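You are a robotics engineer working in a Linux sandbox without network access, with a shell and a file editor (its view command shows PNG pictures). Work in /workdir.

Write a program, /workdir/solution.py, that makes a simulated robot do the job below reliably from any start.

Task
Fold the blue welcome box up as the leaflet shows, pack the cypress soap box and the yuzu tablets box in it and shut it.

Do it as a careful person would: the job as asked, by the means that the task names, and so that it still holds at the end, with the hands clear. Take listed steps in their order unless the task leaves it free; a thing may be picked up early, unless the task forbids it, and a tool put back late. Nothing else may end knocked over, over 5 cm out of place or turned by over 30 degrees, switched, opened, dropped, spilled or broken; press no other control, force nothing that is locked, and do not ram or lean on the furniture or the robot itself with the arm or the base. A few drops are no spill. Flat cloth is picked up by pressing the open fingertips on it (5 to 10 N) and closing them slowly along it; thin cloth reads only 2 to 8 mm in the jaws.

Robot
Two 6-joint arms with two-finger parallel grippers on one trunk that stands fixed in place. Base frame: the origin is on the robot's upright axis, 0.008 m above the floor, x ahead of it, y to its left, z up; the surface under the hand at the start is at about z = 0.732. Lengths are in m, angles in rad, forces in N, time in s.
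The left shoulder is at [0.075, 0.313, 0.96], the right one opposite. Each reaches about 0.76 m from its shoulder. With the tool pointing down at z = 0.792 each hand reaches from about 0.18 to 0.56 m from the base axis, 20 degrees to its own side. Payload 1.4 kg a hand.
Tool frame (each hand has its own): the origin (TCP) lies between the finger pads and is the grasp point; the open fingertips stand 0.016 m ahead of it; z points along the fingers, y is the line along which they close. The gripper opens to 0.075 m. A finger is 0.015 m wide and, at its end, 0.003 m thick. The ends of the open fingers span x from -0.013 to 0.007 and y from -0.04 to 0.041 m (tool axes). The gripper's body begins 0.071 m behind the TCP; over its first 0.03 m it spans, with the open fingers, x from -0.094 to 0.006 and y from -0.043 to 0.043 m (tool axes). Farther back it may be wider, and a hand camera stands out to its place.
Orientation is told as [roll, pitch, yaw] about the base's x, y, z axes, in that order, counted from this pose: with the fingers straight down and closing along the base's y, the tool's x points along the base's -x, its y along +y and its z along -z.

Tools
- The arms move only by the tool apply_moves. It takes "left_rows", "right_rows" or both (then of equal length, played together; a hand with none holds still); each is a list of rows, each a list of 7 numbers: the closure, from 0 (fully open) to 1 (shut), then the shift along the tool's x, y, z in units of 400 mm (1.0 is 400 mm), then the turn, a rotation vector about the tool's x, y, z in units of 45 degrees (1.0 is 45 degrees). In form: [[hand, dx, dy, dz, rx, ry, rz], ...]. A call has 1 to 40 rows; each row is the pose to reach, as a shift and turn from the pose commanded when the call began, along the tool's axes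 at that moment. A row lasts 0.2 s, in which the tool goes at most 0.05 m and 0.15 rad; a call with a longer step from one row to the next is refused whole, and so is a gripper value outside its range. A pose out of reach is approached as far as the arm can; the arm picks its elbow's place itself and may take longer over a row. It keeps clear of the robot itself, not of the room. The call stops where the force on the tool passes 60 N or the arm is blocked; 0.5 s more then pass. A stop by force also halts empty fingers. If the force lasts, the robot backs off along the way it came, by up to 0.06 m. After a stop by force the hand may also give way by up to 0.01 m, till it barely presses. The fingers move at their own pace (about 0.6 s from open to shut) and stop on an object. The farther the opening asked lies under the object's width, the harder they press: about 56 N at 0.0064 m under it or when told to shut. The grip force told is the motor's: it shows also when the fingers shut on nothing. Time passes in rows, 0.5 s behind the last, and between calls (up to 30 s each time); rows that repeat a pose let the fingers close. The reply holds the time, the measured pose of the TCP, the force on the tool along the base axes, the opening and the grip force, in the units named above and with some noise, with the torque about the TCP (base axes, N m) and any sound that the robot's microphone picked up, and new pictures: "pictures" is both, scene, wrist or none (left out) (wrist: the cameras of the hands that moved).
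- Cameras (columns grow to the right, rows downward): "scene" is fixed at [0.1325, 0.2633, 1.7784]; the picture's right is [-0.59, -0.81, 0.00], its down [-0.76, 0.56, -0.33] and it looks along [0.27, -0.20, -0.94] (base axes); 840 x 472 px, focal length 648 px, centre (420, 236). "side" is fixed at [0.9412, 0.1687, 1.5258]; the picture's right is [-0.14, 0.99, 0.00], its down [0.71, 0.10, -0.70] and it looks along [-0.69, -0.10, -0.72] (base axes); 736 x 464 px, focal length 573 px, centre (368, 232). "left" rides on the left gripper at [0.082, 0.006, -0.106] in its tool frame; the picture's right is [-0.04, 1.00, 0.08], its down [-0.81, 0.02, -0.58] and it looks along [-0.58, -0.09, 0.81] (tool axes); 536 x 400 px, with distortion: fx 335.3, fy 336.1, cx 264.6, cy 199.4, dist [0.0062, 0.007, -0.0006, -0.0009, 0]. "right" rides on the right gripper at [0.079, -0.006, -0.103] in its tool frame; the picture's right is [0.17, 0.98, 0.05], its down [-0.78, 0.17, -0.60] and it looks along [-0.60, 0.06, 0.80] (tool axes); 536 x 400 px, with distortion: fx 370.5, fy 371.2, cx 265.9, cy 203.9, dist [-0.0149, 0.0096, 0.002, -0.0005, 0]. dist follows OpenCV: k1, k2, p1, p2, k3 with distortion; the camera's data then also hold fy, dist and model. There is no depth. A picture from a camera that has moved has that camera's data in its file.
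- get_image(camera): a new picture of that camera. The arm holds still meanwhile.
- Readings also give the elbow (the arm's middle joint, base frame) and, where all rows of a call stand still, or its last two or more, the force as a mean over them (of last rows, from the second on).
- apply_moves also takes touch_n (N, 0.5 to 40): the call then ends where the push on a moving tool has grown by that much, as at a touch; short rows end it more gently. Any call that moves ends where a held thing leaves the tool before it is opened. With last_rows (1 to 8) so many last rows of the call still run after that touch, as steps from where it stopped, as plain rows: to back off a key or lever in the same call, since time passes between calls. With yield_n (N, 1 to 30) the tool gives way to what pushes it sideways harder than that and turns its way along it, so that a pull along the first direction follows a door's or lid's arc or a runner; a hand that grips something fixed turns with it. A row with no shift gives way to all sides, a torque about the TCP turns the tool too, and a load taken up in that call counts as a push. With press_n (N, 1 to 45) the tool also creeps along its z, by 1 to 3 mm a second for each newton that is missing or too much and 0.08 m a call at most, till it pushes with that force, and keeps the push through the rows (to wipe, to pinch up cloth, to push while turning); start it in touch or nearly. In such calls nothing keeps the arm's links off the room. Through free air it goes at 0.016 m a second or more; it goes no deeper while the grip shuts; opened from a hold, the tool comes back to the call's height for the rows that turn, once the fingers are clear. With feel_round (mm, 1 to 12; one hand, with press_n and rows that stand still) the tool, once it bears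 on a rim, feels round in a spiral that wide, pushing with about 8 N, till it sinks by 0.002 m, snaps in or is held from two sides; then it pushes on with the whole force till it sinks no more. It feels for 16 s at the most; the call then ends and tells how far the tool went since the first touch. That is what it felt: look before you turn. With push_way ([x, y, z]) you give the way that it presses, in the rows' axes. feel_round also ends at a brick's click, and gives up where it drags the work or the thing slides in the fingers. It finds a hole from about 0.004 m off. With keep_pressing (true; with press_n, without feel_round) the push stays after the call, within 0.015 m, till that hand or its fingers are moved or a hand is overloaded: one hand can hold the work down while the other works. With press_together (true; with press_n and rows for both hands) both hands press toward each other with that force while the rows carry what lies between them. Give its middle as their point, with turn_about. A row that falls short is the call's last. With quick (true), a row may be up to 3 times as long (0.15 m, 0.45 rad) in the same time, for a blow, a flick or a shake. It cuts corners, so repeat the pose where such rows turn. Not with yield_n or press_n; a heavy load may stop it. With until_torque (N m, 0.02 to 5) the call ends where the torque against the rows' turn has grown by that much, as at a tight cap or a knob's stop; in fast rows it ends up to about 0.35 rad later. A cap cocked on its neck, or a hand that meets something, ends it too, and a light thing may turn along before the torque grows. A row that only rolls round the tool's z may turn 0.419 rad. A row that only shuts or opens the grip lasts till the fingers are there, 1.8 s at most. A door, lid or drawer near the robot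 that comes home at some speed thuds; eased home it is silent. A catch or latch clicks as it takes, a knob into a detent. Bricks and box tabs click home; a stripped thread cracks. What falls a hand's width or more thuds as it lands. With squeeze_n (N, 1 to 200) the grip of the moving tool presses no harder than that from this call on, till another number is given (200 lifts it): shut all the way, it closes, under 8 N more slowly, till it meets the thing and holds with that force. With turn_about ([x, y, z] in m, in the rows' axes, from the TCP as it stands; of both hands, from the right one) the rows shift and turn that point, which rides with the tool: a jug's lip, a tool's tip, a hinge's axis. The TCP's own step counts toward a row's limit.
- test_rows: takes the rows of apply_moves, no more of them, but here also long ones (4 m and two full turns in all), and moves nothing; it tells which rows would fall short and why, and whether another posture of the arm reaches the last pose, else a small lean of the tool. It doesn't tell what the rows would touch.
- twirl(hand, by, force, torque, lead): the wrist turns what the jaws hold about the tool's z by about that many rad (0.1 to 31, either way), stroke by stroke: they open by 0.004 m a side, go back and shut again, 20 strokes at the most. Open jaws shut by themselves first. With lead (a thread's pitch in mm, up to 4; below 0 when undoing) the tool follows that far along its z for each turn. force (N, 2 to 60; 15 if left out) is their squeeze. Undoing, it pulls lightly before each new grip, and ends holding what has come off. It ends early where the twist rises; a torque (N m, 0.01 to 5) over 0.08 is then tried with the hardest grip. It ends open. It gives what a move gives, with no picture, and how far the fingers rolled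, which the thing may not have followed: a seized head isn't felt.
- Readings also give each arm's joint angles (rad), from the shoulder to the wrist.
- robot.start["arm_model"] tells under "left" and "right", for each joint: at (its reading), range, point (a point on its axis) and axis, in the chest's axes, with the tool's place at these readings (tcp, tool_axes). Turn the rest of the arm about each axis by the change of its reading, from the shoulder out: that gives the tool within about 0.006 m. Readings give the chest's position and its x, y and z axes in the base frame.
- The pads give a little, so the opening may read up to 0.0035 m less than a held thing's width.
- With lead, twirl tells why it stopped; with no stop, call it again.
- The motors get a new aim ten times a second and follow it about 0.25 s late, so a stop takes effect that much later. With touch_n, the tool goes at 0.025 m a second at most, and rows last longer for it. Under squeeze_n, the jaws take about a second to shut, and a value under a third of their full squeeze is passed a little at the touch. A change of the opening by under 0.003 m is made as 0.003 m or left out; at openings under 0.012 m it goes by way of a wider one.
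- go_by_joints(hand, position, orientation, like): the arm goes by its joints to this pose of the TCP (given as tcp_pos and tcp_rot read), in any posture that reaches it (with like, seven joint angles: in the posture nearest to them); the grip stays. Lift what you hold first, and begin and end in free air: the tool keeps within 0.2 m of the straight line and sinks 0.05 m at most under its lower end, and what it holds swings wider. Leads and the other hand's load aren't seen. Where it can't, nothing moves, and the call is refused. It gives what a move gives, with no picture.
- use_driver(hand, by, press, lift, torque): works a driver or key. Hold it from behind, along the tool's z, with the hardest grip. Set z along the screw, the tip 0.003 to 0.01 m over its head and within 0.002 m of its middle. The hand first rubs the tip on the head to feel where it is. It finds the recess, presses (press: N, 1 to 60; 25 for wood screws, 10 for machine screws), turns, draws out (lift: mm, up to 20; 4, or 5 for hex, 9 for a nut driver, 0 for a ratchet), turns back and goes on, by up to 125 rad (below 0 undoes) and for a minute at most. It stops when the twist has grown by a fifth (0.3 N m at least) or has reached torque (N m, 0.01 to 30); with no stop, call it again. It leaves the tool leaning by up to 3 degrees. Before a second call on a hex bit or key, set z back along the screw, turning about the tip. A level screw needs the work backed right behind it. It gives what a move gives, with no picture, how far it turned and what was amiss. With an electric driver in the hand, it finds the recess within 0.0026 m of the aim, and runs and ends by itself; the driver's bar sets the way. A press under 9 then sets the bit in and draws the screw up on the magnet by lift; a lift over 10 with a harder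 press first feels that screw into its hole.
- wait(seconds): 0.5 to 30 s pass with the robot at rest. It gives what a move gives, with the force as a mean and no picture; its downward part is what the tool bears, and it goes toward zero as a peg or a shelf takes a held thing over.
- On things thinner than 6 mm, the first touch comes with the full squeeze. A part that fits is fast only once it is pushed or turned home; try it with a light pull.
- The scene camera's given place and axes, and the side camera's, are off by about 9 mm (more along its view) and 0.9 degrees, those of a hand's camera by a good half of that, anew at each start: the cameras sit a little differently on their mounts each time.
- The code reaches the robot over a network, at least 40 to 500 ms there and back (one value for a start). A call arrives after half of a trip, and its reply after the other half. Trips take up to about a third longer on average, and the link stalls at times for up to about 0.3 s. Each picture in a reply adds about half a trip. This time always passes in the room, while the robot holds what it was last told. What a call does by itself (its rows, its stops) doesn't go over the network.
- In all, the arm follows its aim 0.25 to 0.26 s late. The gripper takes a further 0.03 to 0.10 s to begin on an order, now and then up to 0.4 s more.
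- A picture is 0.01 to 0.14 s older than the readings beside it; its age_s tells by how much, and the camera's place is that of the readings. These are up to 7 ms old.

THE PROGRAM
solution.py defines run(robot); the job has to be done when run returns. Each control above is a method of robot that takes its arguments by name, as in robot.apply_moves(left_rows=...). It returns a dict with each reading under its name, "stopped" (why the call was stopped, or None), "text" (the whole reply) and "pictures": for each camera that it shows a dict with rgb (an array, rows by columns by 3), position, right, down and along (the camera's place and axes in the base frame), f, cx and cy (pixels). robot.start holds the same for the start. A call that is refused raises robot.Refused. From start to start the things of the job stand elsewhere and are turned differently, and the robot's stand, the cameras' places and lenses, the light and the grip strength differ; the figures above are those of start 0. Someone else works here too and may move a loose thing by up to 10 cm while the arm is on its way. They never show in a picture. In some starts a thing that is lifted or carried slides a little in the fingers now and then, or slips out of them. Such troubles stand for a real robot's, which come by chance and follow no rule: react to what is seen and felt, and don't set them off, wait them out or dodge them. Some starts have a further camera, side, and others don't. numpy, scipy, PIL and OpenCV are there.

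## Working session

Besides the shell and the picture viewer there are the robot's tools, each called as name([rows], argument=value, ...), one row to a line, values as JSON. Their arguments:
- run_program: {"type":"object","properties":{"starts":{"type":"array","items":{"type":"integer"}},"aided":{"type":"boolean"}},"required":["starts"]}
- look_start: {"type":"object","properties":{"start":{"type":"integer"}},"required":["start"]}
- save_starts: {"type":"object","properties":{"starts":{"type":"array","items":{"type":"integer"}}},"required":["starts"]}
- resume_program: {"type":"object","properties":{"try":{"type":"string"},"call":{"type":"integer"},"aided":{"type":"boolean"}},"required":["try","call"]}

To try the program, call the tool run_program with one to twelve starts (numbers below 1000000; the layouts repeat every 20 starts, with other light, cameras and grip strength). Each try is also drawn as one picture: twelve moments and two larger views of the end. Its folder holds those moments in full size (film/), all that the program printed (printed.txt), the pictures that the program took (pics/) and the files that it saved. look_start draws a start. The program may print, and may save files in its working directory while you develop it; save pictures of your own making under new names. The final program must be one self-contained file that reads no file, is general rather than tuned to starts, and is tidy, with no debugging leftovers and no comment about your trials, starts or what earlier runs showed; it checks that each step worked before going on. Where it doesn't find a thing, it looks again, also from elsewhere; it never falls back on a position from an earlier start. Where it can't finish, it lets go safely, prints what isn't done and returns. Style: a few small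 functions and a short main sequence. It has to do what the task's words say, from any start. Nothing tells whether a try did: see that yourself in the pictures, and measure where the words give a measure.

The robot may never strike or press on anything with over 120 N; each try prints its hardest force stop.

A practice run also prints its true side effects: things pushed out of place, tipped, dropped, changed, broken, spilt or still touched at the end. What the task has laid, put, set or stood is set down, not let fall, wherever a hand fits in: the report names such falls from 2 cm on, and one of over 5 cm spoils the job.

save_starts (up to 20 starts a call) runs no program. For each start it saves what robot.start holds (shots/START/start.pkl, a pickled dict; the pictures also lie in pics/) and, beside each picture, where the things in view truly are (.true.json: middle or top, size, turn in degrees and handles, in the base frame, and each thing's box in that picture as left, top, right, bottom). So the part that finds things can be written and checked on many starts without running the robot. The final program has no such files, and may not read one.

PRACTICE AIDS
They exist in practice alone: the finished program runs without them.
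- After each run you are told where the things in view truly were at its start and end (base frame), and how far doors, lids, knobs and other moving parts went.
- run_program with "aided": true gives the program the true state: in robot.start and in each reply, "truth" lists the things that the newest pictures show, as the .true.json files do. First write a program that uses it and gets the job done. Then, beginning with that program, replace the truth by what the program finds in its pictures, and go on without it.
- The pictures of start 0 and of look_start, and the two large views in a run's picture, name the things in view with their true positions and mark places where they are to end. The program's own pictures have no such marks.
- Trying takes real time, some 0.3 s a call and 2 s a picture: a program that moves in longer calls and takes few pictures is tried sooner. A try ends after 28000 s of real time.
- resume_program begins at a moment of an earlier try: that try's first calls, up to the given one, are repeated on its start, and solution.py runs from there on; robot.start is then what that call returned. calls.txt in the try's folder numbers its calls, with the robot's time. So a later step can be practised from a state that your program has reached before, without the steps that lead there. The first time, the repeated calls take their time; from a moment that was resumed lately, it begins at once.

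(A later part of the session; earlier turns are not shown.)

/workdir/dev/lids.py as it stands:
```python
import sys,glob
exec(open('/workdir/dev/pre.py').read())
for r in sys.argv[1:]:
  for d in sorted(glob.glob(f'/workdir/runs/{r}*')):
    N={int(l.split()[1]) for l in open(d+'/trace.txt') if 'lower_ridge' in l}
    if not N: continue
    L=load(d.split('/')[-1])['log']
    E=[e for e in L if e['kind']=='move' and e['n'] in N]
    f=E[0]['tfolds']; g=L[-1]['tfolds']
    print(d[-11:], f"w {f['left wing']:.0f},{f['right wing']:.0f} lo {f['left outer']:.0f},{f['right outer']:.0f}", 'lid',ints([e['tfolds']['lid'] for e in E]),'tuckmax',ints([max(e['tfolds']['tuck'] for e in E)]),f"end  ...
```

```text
truly, at the end (base frame, m): blue welcome box middle [0.385, 0.0, 0.743], turned -90.0 degrees; cypress soap box middle [0.397, 0.003, 0.753], turned 91.0 degrees; blue welcome box inside top [0.389, 0.0, 0.744], turned -90.0 degrees; yuzu tablets box middle [0.398, -0.001, 0.771], turned 91.0 degrees; blue welcome box right wall top middle [0.384, -0.091, 0.8], turned to 92.7 degrees (shut 90.0, open 0.0); blue welcome box left wall top middle [0.385, 0.09, 0.8], turned to 92.4 degrees (shut 90.0, open 0.0); blue welcome box right front ear middle [0.355, -0.09, 0.771], turned to 89.4 degrees (shut 90.0, open 0.0); blue welcome box left front ear middle [0.356, 0.09, 0.771], turned to 89.4 degrees (shut 90.0, open 0.0); blue welcome box right outer wall middle [0.384, -0.094, 0.772], turned to 89.5 degrees (shut 90.0, open 0.0); blue welcome box left outer wall middle [0.385, 0.093, 0.772], turned to 89.5 degrees (shut 90.0, open 0.0); blue welcome box right inner wall middle [0.384, -0.087, 0.772], turned to 86.6 degrees (shut 90.0, open 0.0); blue welcome box right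 lid wing middle [0.385, -0.082, 0.777], turned to 92.4 degrees (shut 90.0, open 0.0); blue welcome box left inner wall middle [0.385, 0.086, 0.772], turned to 86.8 degrees (shut 90.0, open 0.0); blue welcome box left lid wing middle [0.386, 0.081, 0.777], turned to 92.1 degrees (shut 90.0, open 0.0); blue welcome box left back ear middle [0.413, 0.09, 0.77], turned to 89.4 degrees (shut 90.0, open 0.0); blue welcome box front wall middle [0.333, 0.0, 0.771], turned to 89.2 degrees (shut 90.0, open 0.0)
truly, parts that move: blue welcome box left wall top turns from 90 (shut) to 0 (open) degrees: -0 at the start, -0 to 99.4 on the way, 92.4 at the end; blue welcome box left outer wall turns from 90 (shut) to 0 (open) degrees: -0 at the start, -0 to 90.4 on the way, 89.5 at the end; blue welcome box left inner wall turns from 90 (shut) to 0 (open) degrees: -0 at the start, -0 to 109.9 on the way, 86.8 at the end; blue welcome box left front ear turns from 90 (shut) to 0 (open) degrees: -0 at the start, -20.3 to 151.8 on the way, 89.4 at the end; blue welcome box left back ear turns from 90 (shut) to 0 (open) degrees: 0 at the start, -23.1 to 144.5 on the way, 89.4 at the end; blue welcome box front wall turns from 90 (shut) to 0 (open) degrees: 0 at the start, 0 to 145.4 on the way, 89.2 at the end; blue welcome box back wall turns from 90 (shut) to 0 (open) degrees: -0 at the start, -0 to 146.2 on the way, 91.3 at the end; blue welcome box left lid wing turns from 90 (shut) to 0 (open) degrees: 0 at the start, 0 to 160.4 on the way, 92.1 at the end
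DONE 1626 s

start 118: the program ran to its end; ended at 1093 s after 553 calls; force stops 0; side effects: none; picture: runs/105_start118/film.png
truly, at the start (base frame, m): blue welcome box middle [0.359, -0.02, 0.742], turned -105.0 degrees; cypress soap box middle [0.588, -0.226, 0.75], turned 120.0 degrees; blue welcome box inside top [0.363, -0.021, 0.744], turned -105.0 degrees; yuzu tablets box middle [0.354, 0.377, 0.749], turned 50.0 degrees; blue welcome box left front ear middle [0.312, 0.109, 0.742], turned to -0.0 degrees (shut 90.0, open 0.0); blue welcome box left outer wall middle [0.391, 0.099, 0.742], turned to -0.0 degrees (shut 90.0, open 0.0); blue welcome box left wall top middle [0.4, 0.13, 0.742], turned to -0.0 degrees (shut 90.0, open 0.0); blue welcome box left inner wall middle [0.408, 0.16, 0.742], turned to -0.0 degrees (shut 90.0, open 0.0); blue welcome box front wall middle [0.282, 0.001, 0.742], turned to 0.0 degrees (shut 90.0, open 0.0); blue welcome box left back ear middle [0.465, 0.069, 0.742], turned to 0.0 degrees (shut 90.0, open 0.0); blue welcome box back wall middle [0.437, -0.04, 0.742], turned to -0.0 degrees (shut 90.0, open 0.0); blue welcome box right front ear middle [0.254, -0.108, 0.742], turned to -0.0 degrees (shut 90.0, open 0.0); blue welcome box left lid wing middle [0.54, 0.039, 0.742], turned to 0.0 degrees (shut 90.0, open 0.0); blue welcome box right outer wall middle [0.328, -0.138, 0.742], turned to -0.0 degrees (shut 90.0, open 0.0); blue welcome box lid middle [0.513, -0.061, 0.742], turned to -0.0 degrees (shut 90.0, open 0.0); blue welcome box right back ear middle [0.407, -0.149, 0.742], turned to 0.0 degrees (shut 90.0, open 0.0)
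truly, at the end (base frame, m): blue welcome box middle [0.376, 0.009, 0.742], turned -90.0 degrees; cypress soap box middle [0.391, 0.003, 0.753], turned -90.0 degrees; blue welcome box inside top [0.38, 0.009, 0.744], turned -90.0 degrees; yuzu tablets box middle [0.386, 0.01, 0.77], turned -89.0 degrees; blue welcome box right wall top middle [0.376, -0.082, 0.8], turned to 93.2 degrees (shut 90.0, open 0.0); blue welcome box left wall top middle [0.375, 0.099, 0.8], turned to 92.3 degrees (shut 90.0, open 0.0); blue welcome box right front ear middle [0.347, -0.082, 0.77], turned to 89.4 degrees (shut 90.0, open 0.0); blue welcome box left front ear middle [0.346, 0.099, 0.77], turned to 89.4 degrees (shut 90.0, open 0.0); blue welcome box right outer wall middle [0.376, -0.085, 0.772], turned to 89.5 degrees (shut 90.0, open 0.0); blue welcome box left outer wall middle [0.375, 0.102, 0.772], turned to 89.5 degrees (shut 90.0, open 0.0); blue welcome box right inner wall middle [0.376, -0.078, 0.772], turned to 86.1 degrees (shut 90.0, open 0.0); blue welcome box right lid wing middle [0.377, -0.072, 0.777], turned to 92.2 degrees (shut 90.0, open 0.0); blue welcome box left inner wall middle [0.375, 0.095, 0.772], turned to 86.9 degrees (shut 90.0, open 0.0); blue welcome box left lid wing middle [0.376, 0.089, 0.777], turned to 94.3 degrees (shut 90.0, open 0.0); blue welcome box right back ear middle [0.404, -0.081, 0.769], turned to 89.5 degrees (shut 90.0, open 0.0); blue welcome box left back ear middle [0.404, 0.099, 0.769], turned to 89.5 degrees (shut 90.0, open 0.0)
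truly, parts that move: blue welcome box left front ear turns from 90 (shut) to 0 (open) degrees: -0 at the start, -21.4 to 148.7 on the way, 89.4 at the end; blue welcome box left outer wall turns from 90 (shut) to 0 (open) degrees: -0 at the start, -0 to 90.5 on the way, 89.5 at the end; blue welcome box left wall top turns from 90 (shut) to 0 (open) degrees: -0 at the start, -0 to 99.5 on the way, 92.3 at the end; blue welcome box left inner wall turns from 90 (shut) to 0 (open) degrees: -0 at the start, -0 to 110.2 on the way, 86.9 at the end; blue welcome box front wall turns from 90 (shut) to 0 (open) degrees: 0 at the start, 0 to 145.9 on the way, 89.2 at the end; blue welcome box left back ear turns from 90 (shut) to 0 (open) degrees: 0 at the start, -11.4 to 146.8 on the way, 89.5 at the end; blue welcome box back wall turns from 90 (shut) to 0 (open) degrees: -0 at the start, -0 to 141.6 on the way, 91.2 at the end; blue welcome box right front ear turns from 90 (shut) to 0 (open) degrees: -0 at the start, -21.4 to 150.4 on the way, 89.4 at the end
DONE 1695 s

start 119: the program ran to its end; ended at 1130 s after 559 calls; force stops 0; side effects: none; picture: runs/105_start119/film.png
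truly, at the start (base frame, m): blue welcome box middle [0.393, -0.129, 0.746], turned -89.0 degrees; cypress soap box middle [0.512, -0.379, 0.754], turned 177.0 degrees; blue welcome box inside top [0.397, -0.129, 0.747], turned -89.0 degrees; yuzu tablets box middle [0.454, 0.212, 0.752], turned 118.0 degrees; blue welcome box left front ear middle [0.312, -0.018, 0.746], turned to -0.0 degrees (shut 90.0, open 0.0); blue welcome box left wall top middle [0.39, 0.026, 0.746], turned to -0.0 degrees (shut 90.0, open 0.0); blue welcome box left outer wall middle [0.391, -0.007, 0.746], turned to -0.0 degrees (shut 90.0, open 0.0); blue welcome box left inner wall middle [0.39, 0.057, 0.746], turned to -0.0 degrees (shut 90.0, open 0.0); blue welcome box front wall middle [0.313, -0.131, 0.746], turned to 0.0 degrees (shut 90.0, open 0.0); blue welcome box left back ear middle [0.47, -0.015, 0.746], turned to 0.0 degrees (shut 90.0, open 0.0); blue welcome box right inner wall middle [0.397, -0.315, 0.746], turned to -0.0 degrees (shut 90.0, open 0.0); blue welcome box back wall middle [0.474, -0.128, 0.746], turned to -0.0 degrees (shut 90.0, open 0.0); blue welcome box right front ear middle [0.316, -0.243, 0.746], turned to -0.0 degrees (shut 90.0, open 0.0); blue welcome box right wall top middle [0.396, -0.284, 0.746], turned to -0.0 degrees (shut 90.0, open 0.0); blue welcome box left lid wing middle [0.551, -0.023, 0.746], turned to 0.0 degrees (shut 90.0, open 0.0); blue welcome box right outer wall middle [0.396, -0.252, 0.746], turned to -0.0 degrees (shut 90.0, open 0.0)
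truly, at the end (base frame, m): blue welcome box middle [0.381, -0.008, 0.746], turned -89.0 degrees; cypress soap box middle [0.392, -0.008, 0.757], turned -87.0 degrees; blue welcome box inside top [0.385, -0.008, 0.747], turned -89.0 degrees; yuzu tablets box middle [0.394, -0.008, 0.774], turned 92.0 degrees; blue welcome box right wall top middle [0.383, -0.099, 0.804], turned to 92.0 degrees (shut 90.0, open 0.0); blue welcome box left wall top middle [0.379, 0.082, 0.804], turned to 93.6 degrees (shut 90.0, open 0.0); blue welcome box left front ear middle [0.349, 0.081, 0.774], turned to 89.4 degrees (shut 90.0, open 0.0); blue welcome box right outer wall middle [0.383, -0.102, 0.775], turned to 89.5 degrees (shut 90.0, open 0.0); blue welcome box right inner wall middle [0.382, -0.095, 0.776], turned to 87.3 degrees (shut 90.0, open 0.0); blue welcome box right lid wing middle [0.383, -0.09, 0.781], turned to 92.5 degrees (shut 90.0, open 0.0); blue welcome box left outer wall middle [0.379, 0.085, 0.775], turned to 89.5 degrees (shut 90.0, open 0.0); blue welcome box left inner wall middle [0.379, 0.078, 0.775], turned to 85.7 degrees (shut 90.0, open 0.0); blue welcome box left lid wing middle [0.38, 0.073, 0.781], turned to 91.8 degrees (shut 90.0, open 0.0); blue welcome box right back ear middle [0.411, -0.098, 0.773], turned to 89.5 degrees (shut 90.0, open 0.0); blue welcome box left back ear middle [0.407, 0.082, 0.773], turned to 89.4 degrees (shut 90.0, open 0.0); blue welcome box front wall middle [0.329, -0.01, 0.775], turned to 89.3 degrees (shut 90.0, open 0.0)
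truly, parts that move: blue welcome box left front ear turns from 90 (shut) to 0 (open) degrees: -0 at the start, -26.3 to 149.7 on the way, 89.4 at the end; blue welcome box left wall top turns from 90 (shut) to 0 (open) degrees: -0 at the start, -0 to 99.7 on the way, 93.6 at the end; blue welcome box left outer wall turns from 90 (shut) to 0 (open) degrees: -0 at the start, -0 to 90.5 on the way, 89.5 at the end; blue welcome box left inner wall turns from 90 (shut) to 0 (open) degrees: -0 at the start, -0 to 110.7 on the way, 85.7 at the end; blue welcome box front wall turns from 90 (shut) to 0 (open) degrees: 0 at the start, 0 to 147.6 on the way, 89.3 at the end; blue welcome box left back ear turns from 90 (shut) to 0 (open) degrees: 0 at the start, -17.2 to 147.9 on the way, 89.4 at the end; blue welcome box right inner wall turns from 90 (shut) to 0 (open) degrees: -0 at the start, -0 to 109.9 on the way, 87.3 at the end; blue welcome box back wall turns from 90 (shut) to 0 (open) degrees: -0 at the start, -0 to 144 on the way, 91.1 at the end
DONE 1587 s

start 104: the program ran to its end; ended at 1030 s after 524 calls; force stops 0; side effects: none; picture: runs/105_start104/film.png
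truly, at the start (base frame, m): blue welcome box middle [0.308, -0.063, 0.748], turned -111.0 degrees; cypress soap box middle [0.447, -0.425, 0.757], turned -121.0 degrees; blue welcome box inside top [0.312, -0.065, 0.75], turned -111.0 degrees; yuzu tablets box middle [0.563, 0.277, 0.754], turned -95.0 degrees; blue welcome box left wall top middle [0.362, 0.082, 0.748], turned to -0.0 degrees (shut 90.0, open 0.0); blue welcome box left outer wall middle [0.351, 0.051, 0.748], turned to -0.0 degrees (shut 90.0, open 0.0); blue welcome box left inner wall middle [0.373, 0.111, 0.748], turned to -0.0 degrees (shut 90.0, open 0.0); blue welcome box left front ear middle [0.273, 0.07, 0.748], turned to -0.0 degrees (shut 90.0, open 0.0); blue welcome box left back ear middle [0.421, 0.014, 0.748], turned to 0.0 degrees (shut 90.0, open 0.0); blue welcome box front wall middle [0.233, -0.035, 0.748], turned to 0.0 degrees (shut 90.0, open 0.0); blue welcome box back wall middle [0.383, -0.092, 0.748], turned to -0.0 degrees (shut 90.0, open 0.0); blue welcome box left lid wing middle [0.494, -0.023, 0.748], turned to 0.0 degrees (shut 90.0, open 0.0); blue welcome box right inner wall middle [0.242, -0.238, 0.748], turned to -0.0 degrees (shut 90.0, open 0.0); blue welcome box lid middle [0.457, -0.119, 0.748], turned to -0.0 degrees (shut 90.0, open 0.0); blue welcome box right front ear middle [0.194, -0.141, 0.748], turned to -0.0 degrees (shut 90.0, open 0.0); blue welcome box right outer wall middle [0.265, -0.178, 0.748], turned to -0.0 degrees (shut 90.0, open 0.0)
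truly, at the end (base frame, m): blue welcome box middle [0.39, -0.01, 0.748], turned -89.0 degrees; cypress soap box middle [0.399, -0.01, 0.76], turned -89.0 degrees; blue welcome box inside top [0.394, -0.01, 0.75], turned -89.0 degrees; yuzu tablets box middle [0.401, -0.015, 0.777], turned 91.0 degrees; blue welcome box right wall top middle [0.392, -0.1, 0.806], turned to 91.6 degrees (shut 90.0, open 0.0); blue welcome box left wall top middle [0.388, 0.081, 0.806], turned to 92.3 degrees (shut 90.0, open 0.0); blue welcome box right front ear middle [0.363, -0.1, 0.776], turned to 89.4 degrees (shut 90.0, open 0.0); blue welcome box left front ear middle [0.359, 0.08, 0.776], turned to 89.4 degrees (shut 90.0, open 0.0); blue welcome box right outer wall middle [0.392, -0.103, 0.778], turned to 89.5 degrees (shut 90.0, open 0.0); blue welcome box left outer wall middle [0.388, 0.084, 0.778], turned to 89.5 degrees (shut 90.0, open 0.0); blue welcome box right inner wall middle [0.392, -0.096, 0.778], turned to 87.7 degrees (shut 90.0, open 0.0); blue welcome box right lid wing middle [0.393, -0.09, 0.783], turned to 93.3 degrees (shut 90.0, open 0.0); blue welcome box left lid wing middle [0.389, 0.073, 0.783], turned to 88.9 degrees (shut 90.0, open 0.0); blue welcome box left inner wall middle [0.388, 0.077, 0.778], turned to 87.0 degrees (shut 90.0, open 0.0); blue welcome box left back ear middle [0.417, 0.081, 0.776], turned to 89.5 degrees (shut 90.0, open 0.0); blue welcome box right back ear middle [0.421, -0.099, 0.776], turned to 89.5 degrees (shut 90.0, open 0.0)
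truly, parts that move: blue welcome box left wall top turns from 90 (shut) to 0 (open) degrees: -0 at the start, -0 to 99.2 on the way, 92.3 at the end; blue welcome box left outer wall turns from 90 (shut) to 0 (open) degrees: -0 at the start, -0 to 90.4 on the way, 89.5 at the end; blue welcome box left inner wall turns from 90 (shut) to 0 (open) degrees: -0 at the start, -0 to 111.2 on the way, 87 at the end; blue welcome box left front ear turns from 90 (shut) to 0 (open) degrees: -0 at the start, -8.3 to 148.9 on the way, 89.4 at the end; blue welcome box left back ear turns from 90 (shut) to 0 (open) degrees: 0 at the start, -9.3 to 147.3 on the way, 89.5 at the end; blue welcome box front wall turns from 90 (shut) to 0 (open) degrees: 0 at the start, 0 to 141.3 on the way, 89.3 at the end; blue welcome box back wall turns from 90 (shut) to 0 (open) degrees: -0 at the start, -0 to 141.7 on the way, 91.1 at the end; blue welcome box left lid wing turns from 90 (shut) to 0 (open) degrees: 0 at the start, -0.1 to 154.5 on the way, 88.9 at the end
DONE 1550 s

start 124: the program ran to its end; ended at 1080 s after 512 calls; force stops 0; side effects: none; picture: runs/105_start124/film.png
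truly, at the start (base frame, m): blue welcome box middle [0.308, -0.063, 0.748], turned -111.0 degrees; cypress soap box middle [0.447, -0.425, 0.757], turned -121.0 degrees; blue welcome box inside top [0.312, -0.065, 0.75], turned -111.0 degrees; yuzu tablets box middle [0.563, 0.277, 0.754], turned -95.0 degrees; blue welcome box left wall top middle [0.362, 0.082, 0.748], turned to -0.0 degrees (shut 90.0, open 0.0); blue welcome box left inner wall middle [0.373, 0.111, 0.748], turned to -0.0 degrees (shut 90.0, open 0.0); blue welcome box left outer wall middle [0.351, 0.051, 0.748], turned to -0.0 degrees (shut 90.0, open 0.0); blue welcome box left front ear middle [0.273, 0.07, 0.748], turned to -0.0 degrees (shut 90.0, open 0.0); blue welcome box left back ear middle [0.421, 0.014, 0.748], turned to 0.0 degrees (shut 90.0, open 0.0); blue welcome box front wall middle [0.233, -0.035, 0.748], turned to 0.0 degrees (shut 90.0, open 0.0); blue welcome box back wall middle [0.383, -0.092, 0.748], turned to -0.0 degrees (shut 90.0, open 0.0); blue welcome box left lid wing middle [0.494, -0.023, 0.748], turned to 0.0 degrees (shut 90.0, open 0.0); blue welcome box right inner wall middle [0.242, -0.238, 0.748], turned to -0.0 degrees (shut 90.0, open 0.0); blue welcome box lid middle [0.457, -0.119, 0.748], turned to -0.0 degrees (shut 90.0, open 0.0); blue welcome box right front ear middle [0.194, -0.141, 0.748], turned to -0.0 degrees (shut 90.0, open 0.0); blue welcome box right wall top middle [0.253, -0.208, 0.748], turned to -0.0 degrees (shut 90.0, open 0.0)
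truly, at the end (base frame, m): blue welcome box middle [0.38, -0.006, 0.748], turned -90.0 degrees; cypress soap box middle [0.389, -0.008, 0.76], turned -90.0 degrees; blue welcome box inside top [0.384, -0.006, 0.75], turned -90.0 degrees; yuzu tablets box middle [0.394, -0.012, 0.777], turned 90.0 degrees; blue welcome box right wall top middle [0.38, -0.096, 0.806], turned to 92.8 degrees (shut 90.0, open 0.0); blue welcome box left wall top middle [0.38, 0.084, 0.806], turned to 94.1 degrees (shut 90.0, open 0.0); blue welcome box left front ear middle [0.351, 0.084, 0.776], turned to 89.4 degrees (shut 90.0, open 0.0); blue welcome box right outer wall middle [0.38, -0.1, 0.778], turned to 89.5 degrees (shut 90.0, open 0.0); blue welcome box left outer wall middle [0.38, 0.087, 0.778], turned to 89.5 degrees (shut 90.0, open 0.0); blue welcome box right inner wall middle [0.38, -0.092, 0.778], turned to 86.5 degrees (shut 90.0, open 0.0); blue welcome box right lid wing middle [0.381, -0.088, 0.783], turned to 91.6 degrees (shut 90.0, open 0.0); blue welcome box left inner wall middle [0.38, 0.08, 0.778], turned to 85.2 degrees (shut 90.0, open 0.0); blue welcome box left lid wing middle [0.381, 0.075, 0.783], turned to 92.5 degrees (shut 90.0, open 0.0); blue welcome box right back ear middle [0.408, -0.096, 0.776], turned to 89.5 degrees (shut 90.0, open 0.0); blue welcome box left back ear middle [0.409, 0.084, 0.776], turned to 89.5 degrees (shut 90.0, open 0.0); blue welcome box lid middle [0.38, -0.006, 0.804], turned to 91.4 degrees (shut 90.0, open 0.0)
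truly, parts that move: blue welcome box left wall top turns from 90 (shut) to 0 (open) degrees: -0 at the start, -0 to 99.5 on the way, 94.1 at the end; blue welcome box left inner wall turns from 90 (shut) to 0 (open) degrees: -0 at the start, -0 to 109.7 on the way, 85.2 at the end; blue welcome box left outer wall turns from 90 (shut) to 0 (open) degrees: -0 at the start, -0 to 90.4 on the way, 89.5 at the end; blue welcome box left front ear turns from 90 (shut) to 0 (open) degrees: -0 at the start, -21.4 to 152 on the way, 89.4 at the end; blue welcome box left back ear turns from 90 (shut) to 0 (open) degrees: 0 at the start, -18.5 to 145.6 on the way, 89.5 at the end; blue welcome box front wall turns from 90 (shut) to 0 (open) degrees: 0 at the start, 0 to 145.9 on the way, 89.2 at the end; blue welcome box back wall turns from 90 (shut) to 0 (open) degrees: -0 at the start, -0 to 144.6 on the way, 91.2 at the end; blue welcome box left lid wing turns from 90 (shut) to 0 (open) degrees: 0 at the start, 0 to 160.7 on the way, 92.5 at the end
DONE 1654 s

start 137: the program ran to its end; ended at 1018 s after 517 calls; force stops 0; side effects: none; picture: runs/105_start137/film.png
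truly, at the start (base frame, m): blue welcome box middle [0.319, -0.067, 0.743], turned -101.0 degrees; cypress soap box middle [0.576, -0.334, 0.75], turned 0.0 degrees; blue welcome box inside top [0.323, -0.068, 0.744], turned -101.0 degrees; yuzu tablets box middle [0.492, 0.277, 0.75], turned 167.0 degrees; blue pyjama top middle [0.515, 0.599, 0.775], its own corners (two of the hem, then the upper outer ends) [[0.557, 0.507, 0.744], [0.55, 0.599, 0.742], [0.579, 0.675, 0.745], [0.424, 0.555, 0.742]], the middle of its top edge [0.464, 0.689, 0.752], 23% lying open; blue welcome box right inner wall middle [0.285, -0.25, 0.743], turned to -0.0 degrees (shut 90.0, open 0.0); blue welcome box right wall top middle [0.291, -0.219, 0.743], turned to -0.0 degrees (shut 90.0, open 0.0); blue welcome box right outer wall middle [0.297, -0.187, 0.743], turned to -0.0 degrees (shut 90.0, open 0.0); blue welcome box left inner wall middle [0.353, 0.116, 0.743], turned to -0.0 degrees (shut 90.0, open 0.0); blue welcome box right front ear middle [0.221, -0.163, 0.743], turned to -0.0 degrees (shut 90.0, open 0.0); blue welcome box right back ear middle [0.376, -0.192, 0.743], turned to 0.0 degrees (shut 90.0, open 0.0)
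truly, at the end (base frame, m): blue welcome box middle [0.388, -0.001, 0.743], turned -91.0 degrees; cypress soap box middle [0.399, -0.004, 0.753], turned 88.0 degrees; blue welcome box inside top [0.392, -0.001, 0.744], turned -91.0 degrees; yuzu tablets box middle [0.4, -0.002, 0.771], turned 88.0 degrees; blue welcome box right wall top middle [0.386, -0.091, 0.801], turned to 91.5 degrees (shut 90.0, open 0.0); blue welcome box left wall top middle [0.39, 0.089, 0.8], turned to 94.1 degrees (shut 90.0, open 0.0); blue welcome box right front ear middle [0.356, -0.09, 0.77], turned to 89.4 degrees (shut 90.0, open 0.0); blue welcome box left front ear middle [0.361, 0.09, 0.77], turned to 89.4 degrees (shut 90.0, open 0.0); blue welcome box right outer wall middle [0.386, -0.095, 0.772], turned to 89.5 degrees (shut 90.0, open 0.0); blue welcome box left outer wall middle [0.391, 0.092, 0.772], turned to 89.5 degrees (shut 90.0, open 0.0); blue welcome box right inner wall middle [0.386, -0.088, 0.772], turned to 87.7 degrees (shut 90.0, open 0.0); blue welcome box right lid wing middle [0.387, -0.083, 0.777], turned to 91.3 degrees (shut 90.0, open 0.0); blue welcome box left lid wing middle [0.391, 0.081, 0.777], turned to 89.7 degrees (shut 90.0, open 0.0); blue welcome box left inner wall middle [0.39, 0.085, 0.772], turned to 85.2 degrees (shut 90.0, open 0.0); blue welcome box right back ear middle [0.414, -0.092, 0.77], turned to 89.5 degrees (shut 90.0, open 0.0); blue welcome box left back ear middle [0.419, 0.088, 0.77], turned to 89.5 degrees (shut 90.0, open 0.0)
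truly, parts that move: blue welcome box right inner wall turns from 90 (shut) to 0 (open) degrees: -0 at the start, -0 to 109.5 on the way, 87.7 at the end; blue welcome box right wall top turns from 90 (shut) to 0 (open) degrees: -0 at the start, -0.6 to 99.3 on the way, 91.5 at the end; blue welcome box right outer wall turns from 90 (shut) to 0 (open) degrees: -0 at the start, -0 to 90.4 on the way, 89.5 at the end; blue welcome box left inner wall turns from 90 (shut) to 0 (open) degrees: -0 at the start, -0 to 110.9 on the way, 85.2 at the end; blue welcome box right front ear turns from 90 (shut) to 0 (open) degrees: -0 at the start, -21.6 to 149.8 on the way, 89.4 at the end; blue welcome box right back ear turns from 90 (shut) to 0 (open) degrees: 0 at the start, -26.5 to 149.6 on the way, 89.5 at the end; blue welcome box left wall top turns from 90 (shut) to 0 (open) degrees: -0 at the start, -0 to 99.8 on the way, 94.1 at the end; blue welcome box left outer wall turns from 90 (shut) to 0 (open) degrees: -0 at the start, -0 to 90.5 on the way, 89.5 at the end
DONE 1571 s

start 154: the program ran to its end; ended at 1179 s after 625 calls; force stops 0; side effects: none; picture: runs/105_start154/film.png
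truly, at the start (base frame, m): blue welcome box middle [0.429, -0.057, 0.736], turned -134.0 degrees; cypress soap box middle [0.505, -0.312, 0.744], turned -115.0 degrees; blue welcome box inside top [0.432, -0.06, 0.738], turned -134.0 degrees; yuzu tablets box middle [0.601, 0.391, 0.742], turned -64.0 degrees; blue welcome box right lid wing middle [0.471, -0.242, 0.736], turned to 0.0 degrees (shut 90.0, open 0.0); blue welcome box right inner wall middle [0.299, -0.191, 0.736], turned to -0.0 degrees (shut 90.0, open 0.0); blue welcome box right back ear middle [0.407, -0.193, 0.736], turned to 0.0 degrees (shut 90.0, open 0.0); blue welcome box right wall top middle [0.321, -0.168, 0.736], turned to -0.0 degrees (shut 90.0, open 0.0); blue welcome box right outer wall middle [0.343, -0.145, 0.736], turned to -0.0 degrees (shut 90.0, open 0.0)
truly, at the end (base frame, m): blue welcome box middle [0.374, 0.0, 0.736], turned -92.0 degrees; cypress soap box middle [0.387, -0.001, 0.747], turned -94.0 degrees; blue welcome box inside top [0.378, 0.0, 0.738], turned -92.0 degrees; yuzu tablets box middle [0.382, -0.004, 0.763], turned -93.0 degrees; blue welcome box right wall top middle [0.371, -0.09, 0.794], turned to 93.1 degrees (shut 90.0, open 0.0); blue welcome box left wall top middle [0.378, 0.09, 0.794], turned to 94.1 degrees (shut 90.0, open 0.0); blue welcome box right front ear middle [0.342, -0.089, 0.764], turned to 89.4 degrees (shut 90.0, open 0.0); blue welcome box left front ear middle [0.348, 0.091, 0.764], turned to 89.4 degrees (shut 90.0, open 0.0); blue welcome box right outer wall middle [0.371, -0.093, 0.766], turned to 89.5 degrees (shut 90.0, open 0.0); blue welcome box right inner wall middle [0.371, -0.086, 0.766], turned to 86.1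 degrees (shut 90.0, open 0.0); blue welcome box right lid wing middle [0.372, -0.081, 0.771], turned to 92.6 degrees (shut 90.0, open 0.0); blue welcome box left outer wall middle [0.378, 0.093, 0.766], turned to 89.5 degrees (shut 90.0, open 0.0); blue welcome box left lid wing middle [0.378, 0.082, 0.771], turned to 91.1 degrees (shut 90.0, open 0.0); blue welcome box left inner wall middle [0.377, 0.086, 0.766], turned to 85.2 degrees (shut 90.0, open 0.0); blue welcome box right back ear middle [0.399, -0.091, 0.764], turned to 89.5 degrees (shut 90.0, open 0.0); blue welcome box left back ear middle [0.406, 0.089, 0.764], turned to 89.5 degrees (shut 90.0, open 0.0)
truly, parts that move: blue welcome box right lid wing turns from 90 (shut) to 0 (open) degrees: 0 at the start, -0.1 to 161.1 on the way, 92.6 at the end; blue welcome box right inner wall turns from 90 (shut) to 0 (open) degrees: -0 at the start, -0.2 to 109.5 on the way, 86.1 at the end; blue welcome box right back ear turns from 90 (shut) to 0 (open) degrees: 0 at the start, -19.6 to 150.2 on the way, 89.5 at the end; blue welcome box right wall top turns from 90 (shut) to 0 (open) degrees: -0 at the start, -0.6 to 98.3 on the way, 93.1 at the end; blue welcome box right outer wall turns from 90 (shut) to 0 (open) degrees: -0 at the start, -0.9 to 90.4 on the way, 89.5 at the end; blue welcome box left front ear turns from 90 (shut) to 0 (open) degrees: -0 at the start, -22.1 to 150 on the way, 89.4 at the end; blue welcome box left wall top turns from 90 (shut) to 0 (open) degrees: -0 at the start, -0 to 99.1 on the way, 94.1 at the end; blue welcome box left inner wall turns from 90 (shut) to 0 (open) degrees: -0 at the start, -0.1 to 109.8 on the way, 85.2 at the end
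DONE 1736 s
```

```bash
cd /workdir && cp keep/sol_103.py solution.py; python3 dev/sum.py 105; python3 dev/lids.py 105
```

```text
105_start104 slide pry=16 back=44 [97 ! hold+4 right hand : row 7 (row 7: robot's body; short by 0.014 m and 0.052 rad)] slide pry=19 slide back=76 front=83 press=82 ear=84 ear=85 ear=86 ear=85 roll=77 [288 ! draw_down+8 right hand : row 2 (row 2: robot's body; short by 0.011 m and 0.035 rad)] seat=92 roll=82 seat=92 put_in put_in wing=89 wing=93 close_lid=91 [524 DONE]
105_start112 set_aside slide pry=16 back=44 slide pry=16 back=77 front=86 press=84 ear=84 ear=87 ear=87 slide ear=86 roll=92 seat=92 roll=93 [329 e1,-1,0 lo70-36] seat=93 put_in put_in wing=92 wing=93 close_lid=91 [522 DONE]
105_start113 set_aside slide pry=17 back=43 slide pry=14 back=76 front=86 press=86 ear=86 ear=85 ear=87 ear=86 roll=84 seat=95 roll=86 seat=92 put_in put_in wing=92 wing=93 close_lid=91 [799 DONE]
105_start114 set_aside slide 113:slide pry=18 back=44 slide pry=16 back=77 front=85 press=86 ear=84 ear=86 ear=86 ear=87 roll=93 seat=93 roll=78 [351 ! draw_down+8 left hand : row 2 (row 2: robot's body; short by 0.011 m and 0.035 rad)] seat=93 put_in put_in wing=92 wing=92 close_lid=91 [591 DONE]
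105_start115 set_aside slide pry=15 back=44 slide pry=13 163:pry=24 back=77 front=86 press=86 ear=86 ear=86 ear=85 ear=88 roll=80 [308 ! draw_down+8 right hand : row 1 (row 1: robot's body; short by 0.009 m and 0.017 rad)] [309 ! draw_down+8 right hand : row 1 (row 1: robot's body; short by 0.022 m and 0.052 rad)] [310 ! draw_down+9 right hand : row 1 (row 1: robot's body; short by 0.006 m and 0.017 rad)] seat=92 roll=85 [343 e1,0,1 lo70-34] seat=93 put_in put_in wing=93 wing=92 close_lid=92 [689 DONE]
105_start116 slide pry=16 slide back=44 slide pry=11 140:pry=21 back=77 front=83 press=83 ear=84 ear=86 ear=85 ear=88 roll=87 seat=93 roll=84 seat=92 put_in put_in wing=94 wing=92 close_lid=91 [616 DONE]
105_start117 slide pry=15 back=45 slide pry=12 136:pry=24 back=77 front=85 press=86 ear=83 ear=87 ear=86 ear=87 roll=84 seat=93 roll=83 [309 e0,-1,-1 lo70-36] seat=93 put_in [348 TROUBLE a small box is not in the jaws] 359:put_in put_in wing=92 wing=92 close_lid=91 [549 DONE]
105_start118 slide pry=5 91:pry=16 back=42 slide pry=8 139:pry=17 back=77 front=85 press=83 ear=84 ear=85 ear=85 ear=86 roll=79 [285 ! draw_down+8 right hand : row 1 (row 1: robot's body; short by 0.005 m and 0.017 rad)] seat=94 roll=80 [320 e0,-1,0 lo69-35] [331 ! draw_down+8 left hand : row 2 (row 2: robot's body; short by 0.014 m and 0.035 rad)] seat=92 put_in put_in [378 TROUBLE a small box is no longer where it was] 389:put_in wing=94 wing=92 close_lid=91 [553 DONE]
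105_start119 set_aside slide pry=20 back=41 slide pry=17 back=77 front=87 press=84 ear=85 ear=86 ear=86 ear=88 roll=87 seat=92 roll=94 seat=94 put_in put_in wing=92 wing=92 close_lid=92 [559 DONE]
105_start124 slide pry=18 back=45 slide pry=14 back=77 front=86 press=84 ear=84 ear=87 ear=87 ear=86 roll=81 seat=93 roll=87 seat=95 put_in [343 TROUBLE a small box is not in the jaws] 354:put_in put_in wing=92 wing=92 close_lid=91 [512 DONE]
105_start137 slide pry=19 back=40 slide pry=18 back=76 front=86 press=86 ear=84 ear=87 ear=86 ear=86 roll=84 seat=92 roll=84 seat=92 put_in put_in wing=90 wing=91 close_lid=91 [517 DONE]
105_start154 set_aside slide 113:slide 138:slide 161:slide pry=17 back=45 slide pry=16 back=77 front=86 press=85 ear=83 ear=86 ear=86 ear=87 roll=89 seat=93 roll=76 [405 ! draw_down+8 left hand : row 1 (row 1: robot's body; short by 0.013 m and 0.035 rad)] seat=95 put_in put_in wing=91 wing=93 close_lid=92 [625 DONE]
05_start104 w 89,93 lo 90,90 lid 9,14,22,28,32,37,43,50,56,61,65,68 tuckmax 118 end 91.4 w 89,93
05_start112 w 92,93 lo 90,90 lid 9,14,22,29,34,37,43,50,55,60,64,67 tuckmax 121 end 91.4 w 92,93
05_start113 w 92,93 lo 90,90 lid 12,18,27,34,38,42,49,52,51,58,63,66,67 tuckmax 122 end 91.4 w 92,93
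05_start114 w 92,92 lo 90,90 lid 10,16,25,31,35,39,46,52,58,63,67 tuckmax 117 end 91.4 w 92,92
05_start115 w 93,92 lo 90,90 lid 12,19,29,34,38,43,48,54,60,64,66 tuckmax 118 end 91.5 w 93,92
05_start116 w 94,92 lo 90,90 lid 12,18,27,32,34,35,40,44,49,55,59,64,71 tuckmax 122 end 91.4 w 94,92
05_start117 w 92,92 lo 90,90 lid 11,20,29,33,38,35,42,48,50,53,55,61,68 tuckmax 128 end 91.3 w 92,92
05_start118 w 94,92 lo 90,90 lid 13,21,30,35,37,40,45,51,56,60,58,63,66 tuckmax 127 end 91.4 w 94,92
05_start119 w 92,92 lo 90,90 lid 10,17,24,30,34,40,44,50,55,61,65,68 tuckmax 118 end 91.5 w 92,92
05_start124 w 92,92 lo 90,90 lid 11,17,28,32,37,41,47,54,59,64,68 tuckmax 119 end 91.4 w 92,92
05_start137 w 90,91 lo 90,90 lid 11,19,29,33,37,42,47,53,62,67 tuckmax 119 end 91.4 w 90,91
05_start154 w 91,93 lo 90,90 lid 12,20,30,36,40,45,50,56,62,66,70 tuckmax 116 end 91.5 w 91,93
```

```bash
cd /workdir && cmp solution.py keep/sol_103.py && echo SAME && wc solution.py && cat src/*.py | cmp - solution.py && echo SRC_SAME; grep -n -i -E "truth|open\(|pickle|debug|start [0-9]|trial|earlier run" solution.py | head
```

```text
SAME
 1521  9868 72715 solution.py
SRC_SAME
```

```bash
cd /workdir && ls runs | tail -30; awk '$2>=338 && $2<=352' runs/105_start117/trace.txt | cut -c1-260; echo; awk '$2>=334 && $2<=347' runs/105_start124/trace.txt | cut -c1-260
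```

```text
098_start78
099_start70
100_start70
101_start70
102_start70
103_start100
103_start101
103_start102
103_start103
103_start104
103_start105
103_start106
103_start107
103_start108
103_start109
103_start110
103_start111
104_start104
105_start104
105_start112
105_start113
105_start114
105_start115
105_start116
105_start117
105_start118
105_start119
105_start124
105_start137
105_start154
0 338   spot 1.33@484,277 e-4,2,0 | 1.06@574,-332 e-2,-2,-1
0 339   near c-18,1,18
0 339 put_in 0
1 340 look_closely+4 || r -61,3,134 e-1,3,4
0 341   near 0.50@572,-334 e-4,-4,-1 | 0.13@507,-314
1 342 look_closely+4 || r -21,2,61 e-2,2,1
0 343   near 0.56@573,-335 e-3,-5,-1
1 344 take+8 || r 3,2,8 e3,2,3
1 345 take+10 || r 1,1,5 e1,1,0 w52
1 346 take+13 || r -4,1,17 e-4,1,-9 w52
1 347 ! put_in+5 stopped in row 7 (right hand): the held thing left the tool; the commanded pose is now the measured one
1 347 put_in+5 || r 30,313,29 e55,78,-1 w22
1 348 put_in+5 || l -166,532,210 e0,-1,0 r -24,237,28 e1,2,-2
0 348 TROUBLE a small box is not in the jaws
1 349 retreat+8 || l -180,529,210 e0,0,0 r -24,238,127 e-4,2,-3
1 350 park+2 || l -106,225,174 e-1,0,-1 r -104,224,174 e1,-1,-1
0 350   c 120,-329,7 z0 t0 y 114,274,166 z0 t0

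0 334   near c-22,3,19
0 334 put_in 0
1 335 look_closely+4 || r -44,1,130 e1,1,0
0 336   near 0.46@443,-417 e1,-2,0
1 337 look_closely+4 || r -30,1,62 e0,1,2
0 338   near 0.56@444,-416 e0,-1,0
1 339 take+8 || r -1,3,7 e-1,3,2
1 340 take+10 || r -1,0,5 e-1,0,0 w46
1 341 take+13 || r -1,-3,21 e-1,-3,-5 w46
1 342 ! put_in+5 stopped in row 5 (right hand): the held thing left the tool; the commanded pose is now the measured one
1 342 put_in+5 || r 30,337,28 e55,102,-2 w16
1 343 put_in+5 || l -163,529,210 e-1,-1,0 r -25,236,29 e0,1,-1
0 343 TROUBLE a small box is not in the jaws
1 344 retreat+8 || l -181,529,210 e0,0,0 r -29,233,127 e-2,-1,-3
1 345 park+2 || l -107,226,175 e-2,1,0 r -105,225,175 e0,0,0
0 345   c 53,-407,-127 z0 t0 y 187,280,-96 z0 t0
```

```bash
cd /workdir && ls runs/105_start117 | head -20; cat runs/105_start117/printed.txt | tail -5 | cut -c1-300; grep -n "def take" -A32 solution.py; grep -n "def put_in" -A50 solution.py; grep -n "def grip_gently" -A22 solution.py
```

```text
calls.txt
film
film.png
log.pkl
pics
printed.txt
solution.py
states.pkl
trace.txt
DONE 1626 s
1207:def take(rig, hand, item):
1208-    """Grips a small box across its width, looking at it twice on the way down; gives the hand's lean."""
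1209-    x, y = item.place[:2, 3] - SHOULDER * (1, SIDE[hand])
1210-    rig.frame = pose(rz(np.degrees(np.arctan2(y, x))), item.place[:3, 3])
1211-    high = [at(-45 - 1.5 * lean, 0, 130, yaw=0, lean=lean, width=OPEN) for lean in (0, 10, 20, 30)]
1212-    item = look_closely(rig, hand, item, high, 120)
1213-    item = look_closely(rig, hand, item, [at(0, 0, 60, width=OPEN, **best_grasp(rig, hand, item))], 25)
1214-    grasp = best_grasp(rig, hand, item)
1215-    rig.go(hand, [at(0, 0, z, width=OPEN, **grasp) for z in (60, 5)], step=15)
1216-    if item.size[0] < 1.7 * item.size[1]:  # the stubby soap box is solid and heavy
1217-        rig.go(hand, opened(rig.here(hand), 0), hold=6, squeeze_n=8)
1218-    else:
1219-        grip_gently(rig, hand)
1220-    carry_to(rig, hand, [at(0, 0, 26, **grasp)])
1221-    return grasp['lean']
1222-
1223-
1224-def grip_gently(rig, hand):
1225-    """Narrows the jaws bit by bit till they hold, each time from afar, as their own steps would crush a carton."""
1226-    for width in np.arange(51.5, 38, -.1):
1227-        rig.go(hand, opened(rig.here(hand), width + 6), hold=1, squeeze_n=200)
1228-        rig.go(hand, opened(rig.here(hand), width), hold=2, squeeze_n=3)
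1229-        if rig.arms[hand].grip > 2.3:
1230-            return
1231-
1232-
1233-def carry_to(rig, hand, ways, step=25.):
1234-    rig.go(hand, [opened(way, rig.arms[hand].told.effort[0]) for way in ways], step=step)
1235-    if not rig.arms[hand].holds_item():
1236-        raise Trouble('a small box is not in the jaws')
1237-
1238-
1239-def set_down(rig, hand, way):
1319:def put_in(rig, item, level):
1320-    """Lays a small box in the tray, on so many others; the hand leans back, so that the wrist clears the open lid."""
1321-    hand = nearer_hand(item)
1322-    lean = take(rig, hand, item)
1323-    rig.frame = rig.place
1324-    carry_to(rig, hand, [at(20, 310, 30, yaw=-20, lean=lean), at(-25, 235, 30, lean=lean)])
1325-    rig.look(hands=[])
1326-    carry_to(rig, hand, [at(0, y, 92, lean=lean, back=14) for y in (200, 0)])
1327-    set_down(rig, hand, at(12, 0, CARD + 11 + level * HEIGHT, lean=lean, back=14))
1328-    rig.go(hand, shifted(rig.here(hand), -15, 150, 20))
1329-
1330-
1331-def contents(rig):
1332-    """The colour in the middle of the tray, apart from its brightness."""
1333-    view = rig.view('scene')
1334-    points = carry(rig.place, [[(x, y, 25) for x in range(-10, 31, 2) for y in range(-30, 31, 2)]])
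1335-    colour = np.median(sample(surfaces(view)[0], project(view.pic, view.camera, points))[0], 0)
1336-    return colour - colour.mean()
1337-
1338-
1339-def pack(rig):
1340-    packed = 0
1341-    for _ in range(8):
1342-        item = min(spot_items(rig, 2 - packed), key=lambda i: i.size[0])
1343-        before = contents(rig)
1344-        attempt(rig, put_in, item, packed)
1345-        rig.look()
1346-        packed += int(norm(contents(rig) - before) > .12)
1347-        if packed == 2:
1348-            return
1349-    raise Trouble('a small box could not be put in')
1350-
1351-
1352-# ---------------------------------------------------------------- shutting
1353-
1354-def riding(panel, folds, way):
1355-    """A waypoint whose pose is given over the flat blank, carried along with a panel."""
1356-    return panel_poses({**TRAY, **folds})[panel] @ way[0], way[1]
1357-
1358-
1359-def fold_wing(rig, hand):
1360-    """Sweeps a wing round with one finger and pinches it toward the lid, which the other finger backs."""
1361-    def way(deg, force=0., inset=0.):
1362-        reach = np.interp(deg, (60, 130), (125, 120)) - inset
1363-        point, normal = on('left wing', {**TRAY, 'left wing': deg}, 163, reach, -2.5)
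1364-        width = np.interp(deg, (90, 135), (60, 55.5 - point[0]))
1365-        return at(*point, out=60, width=width, spot=(-5, -width / 2, 0), push=force * normal * (deg > now - 10))
1366-
1367-    now = rig.folds[hand + ' wing']
1368-    grip_front(rig, OTHER[hand])
1369-    rig.go(hand, [shifted(way(-25), -30, 90, 30), shifted(way(-25), 0, 40, 15), way(-25)])
1224:def grip_gently(rig, hand):
1225-    """Narrows the jaws bit by bit till they hold, each time from afar, as their own steps would crush a carton."""
1226-    for width in np.arange(51.5, 38, -.1):
1227-        rig.go(hand, opened(rig.here(hand), width + 6), hold=1, squeeze_n=200)
1228-        rig.go(hand, opened(rig.here(hand), width), hold=2, squeeze_n=3)
1229-        if rig.arms[hand].grip > 2.3:
1230-            return
1231-
1232-
1233-def carry_to(rig, hand, ways, step=25.):
1234-    rig.go(hand, [opened(way, rig.arms[hand].told.effort[0]) for way in ways], step=step)
1235-    if not rig.arms[hand].holds_item():
1236-        raise Trouble('a small box is not in the jaws')
1237-
1238-
1239-def set_down(rig, hand, way):
1240-    """Lowers what the hand holds till it rests, and lets it go."""
1241-    carry_to(rig, hand, [shifted(way, 0, 0, 12), way] + [pushing(way, 0, 0, -2)] * 3, step=12)
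1242-    loose = opened(way, rig.arms[hand].width + 7)
1243-    rig.go(hand, [loose] * 4 + [shifted(loose, 0, 0, 90)], step=20, squeeze_n=200)
1244-
1245-
1246-def flat_goal(rig):
```

```bash
cd /workdir && awk '$2>=350 && $2<=372' runs/105_start117/trace.txt | cut -c1-220; echo; awk '$2>=345 && $2<=368' runs/105_start124/trace.txt | cut -c1-220; grep -l "left the tool" runs/10[0-5]_*/calls.txt runs/10[0-5]_*/trace.txt runs/09[0-9]_*/trace.txt 2>/dev/null
```

```text
1 350 park+2 || l -106,225,174 e-1,0,-1 r -104,224,174 e1,-1,-1
0 350   c 120,-329,7 z0 t0 y 114,274,166 z0 t0
0 353   look 377,0,1 e0,-1,-1 
0 354   near c-17,1,15
1 355 park+2 || l -180,532,212 e0,2,2 r -180,524,209 e0,-6,-1
0 358   spot 1.31@484,277 e-4,2,0 | 1.07@507,-327 e-2,-3,-1
0 359   near c-18,1,18
0 359 put_in 0
1 360 look_closely+4 || r -45,-2,129 e0,-2,-1
0 361   near 0.58@505,-327 e-4,-3,-1 | 0.18@438,-320
1 362 look_closely+4 || r -19,-1,58 e1,-1,-2
0 363   near 0.53@506,-328 e-3,-4,-1
1 364 take+8 || r -1,-1,6 e-1,-1,1
1 365 take+10 || r -2,-1,4 e-2,-1,-1 w52
1 366 take+13 || r -5,-1,21 e-5,-1,-5 w52
1 367 put_in+5 || r -26,235,27 e-1,0,-3 w52
0 368   look 378,1,1 e1,-1,-1 
1 369 put_in+7 || r -1,0,89 e-1,0,-3 w52
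1 370 set_down+2 || r 10,0,14 e-2,0,0 w52
1 371 set_down+4 lid=-0|box -3,1,0| r 12,0,100 e0,0,-4
1 372 put_in+9 |box -3,1,0| r -3,150,121 e0,0,-3

1 345 park+2 || l -107,226,175 e-2,1,0 r -105,225,175 e0,0,0
0 345   c 53,-407,-127 z0 t0 y 187,280,-96 z0 t0
0 348   look 373,2,1 e1,0,-1 
0 349   near c-20,3,17
1 350 park+2 || l -180,530,210 e0,0,0 r -178,530,209 e2,0,-1
0 353   spot 1.11@551,285 e2,3,-2 | 1.00@437,-404 e1,-2,1
0 354   near c-22,3,19
0 354 put_in 0
1 355 look_closely+4 || r -46,0,130 e-1,0,0
0 356   near 0.40@437,-404 e1,-2,1
1 357 look_closely+4 || r -28,-1,61 e1,-1,1
0 358   near 0.56@436,-402 e0,-3,1
1 359 take+8 || r 1,1,6 e1,1,1
1 360 take+10 || r 1,0,4 e1,0,-1 w46
1 361 take+13 || r -2,-4,20 e-2,-4,-6 w46
1 362 put_in+5 || r -26,236,28 e-1,1,-2 w46
0 363   look 372,1,1 e1,0,-1 
1 364 put_in+7 || r -2,1,88 e-2,1,-4 w46
1 365 set_down+2 || r 9,1,13 e-3,1,-1 w46
1 366 set_down+4 lid=-0|| r 10,0,101 e-2,0,-3
1 367 put_in+9 || r -3,149,123 e0,-1,-1
1 368 park+2 || l -108,225,174 e-3,0,-1 r -106,225,173 e-1,0,-2
0 368   c 9,-1,-90 z3 t0 y 183,283,-95 z0 t0
runs/100_start70/trace.txt
runs/101_start70/trace.txt
runs/105_start113/trace.txt
runs/105_start114/trace.txt
runs/105_start116/trace.txt
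runs/105_start117/trace.txt
runs/105_start118/trace.txt
runs/105_start124/trace.txt
runs/090_start50/trace.txt
runs/094_start47/trace.txt
runs/094_start48/trace.txt
runs/094_start49/trace.txt
runs/094_start60/trace.txt
runs/094_start65/trace.txt
runs/095_start48/trace.txt
runs/098_start48/trace.txt
runs/098_start72/trace.txt
```

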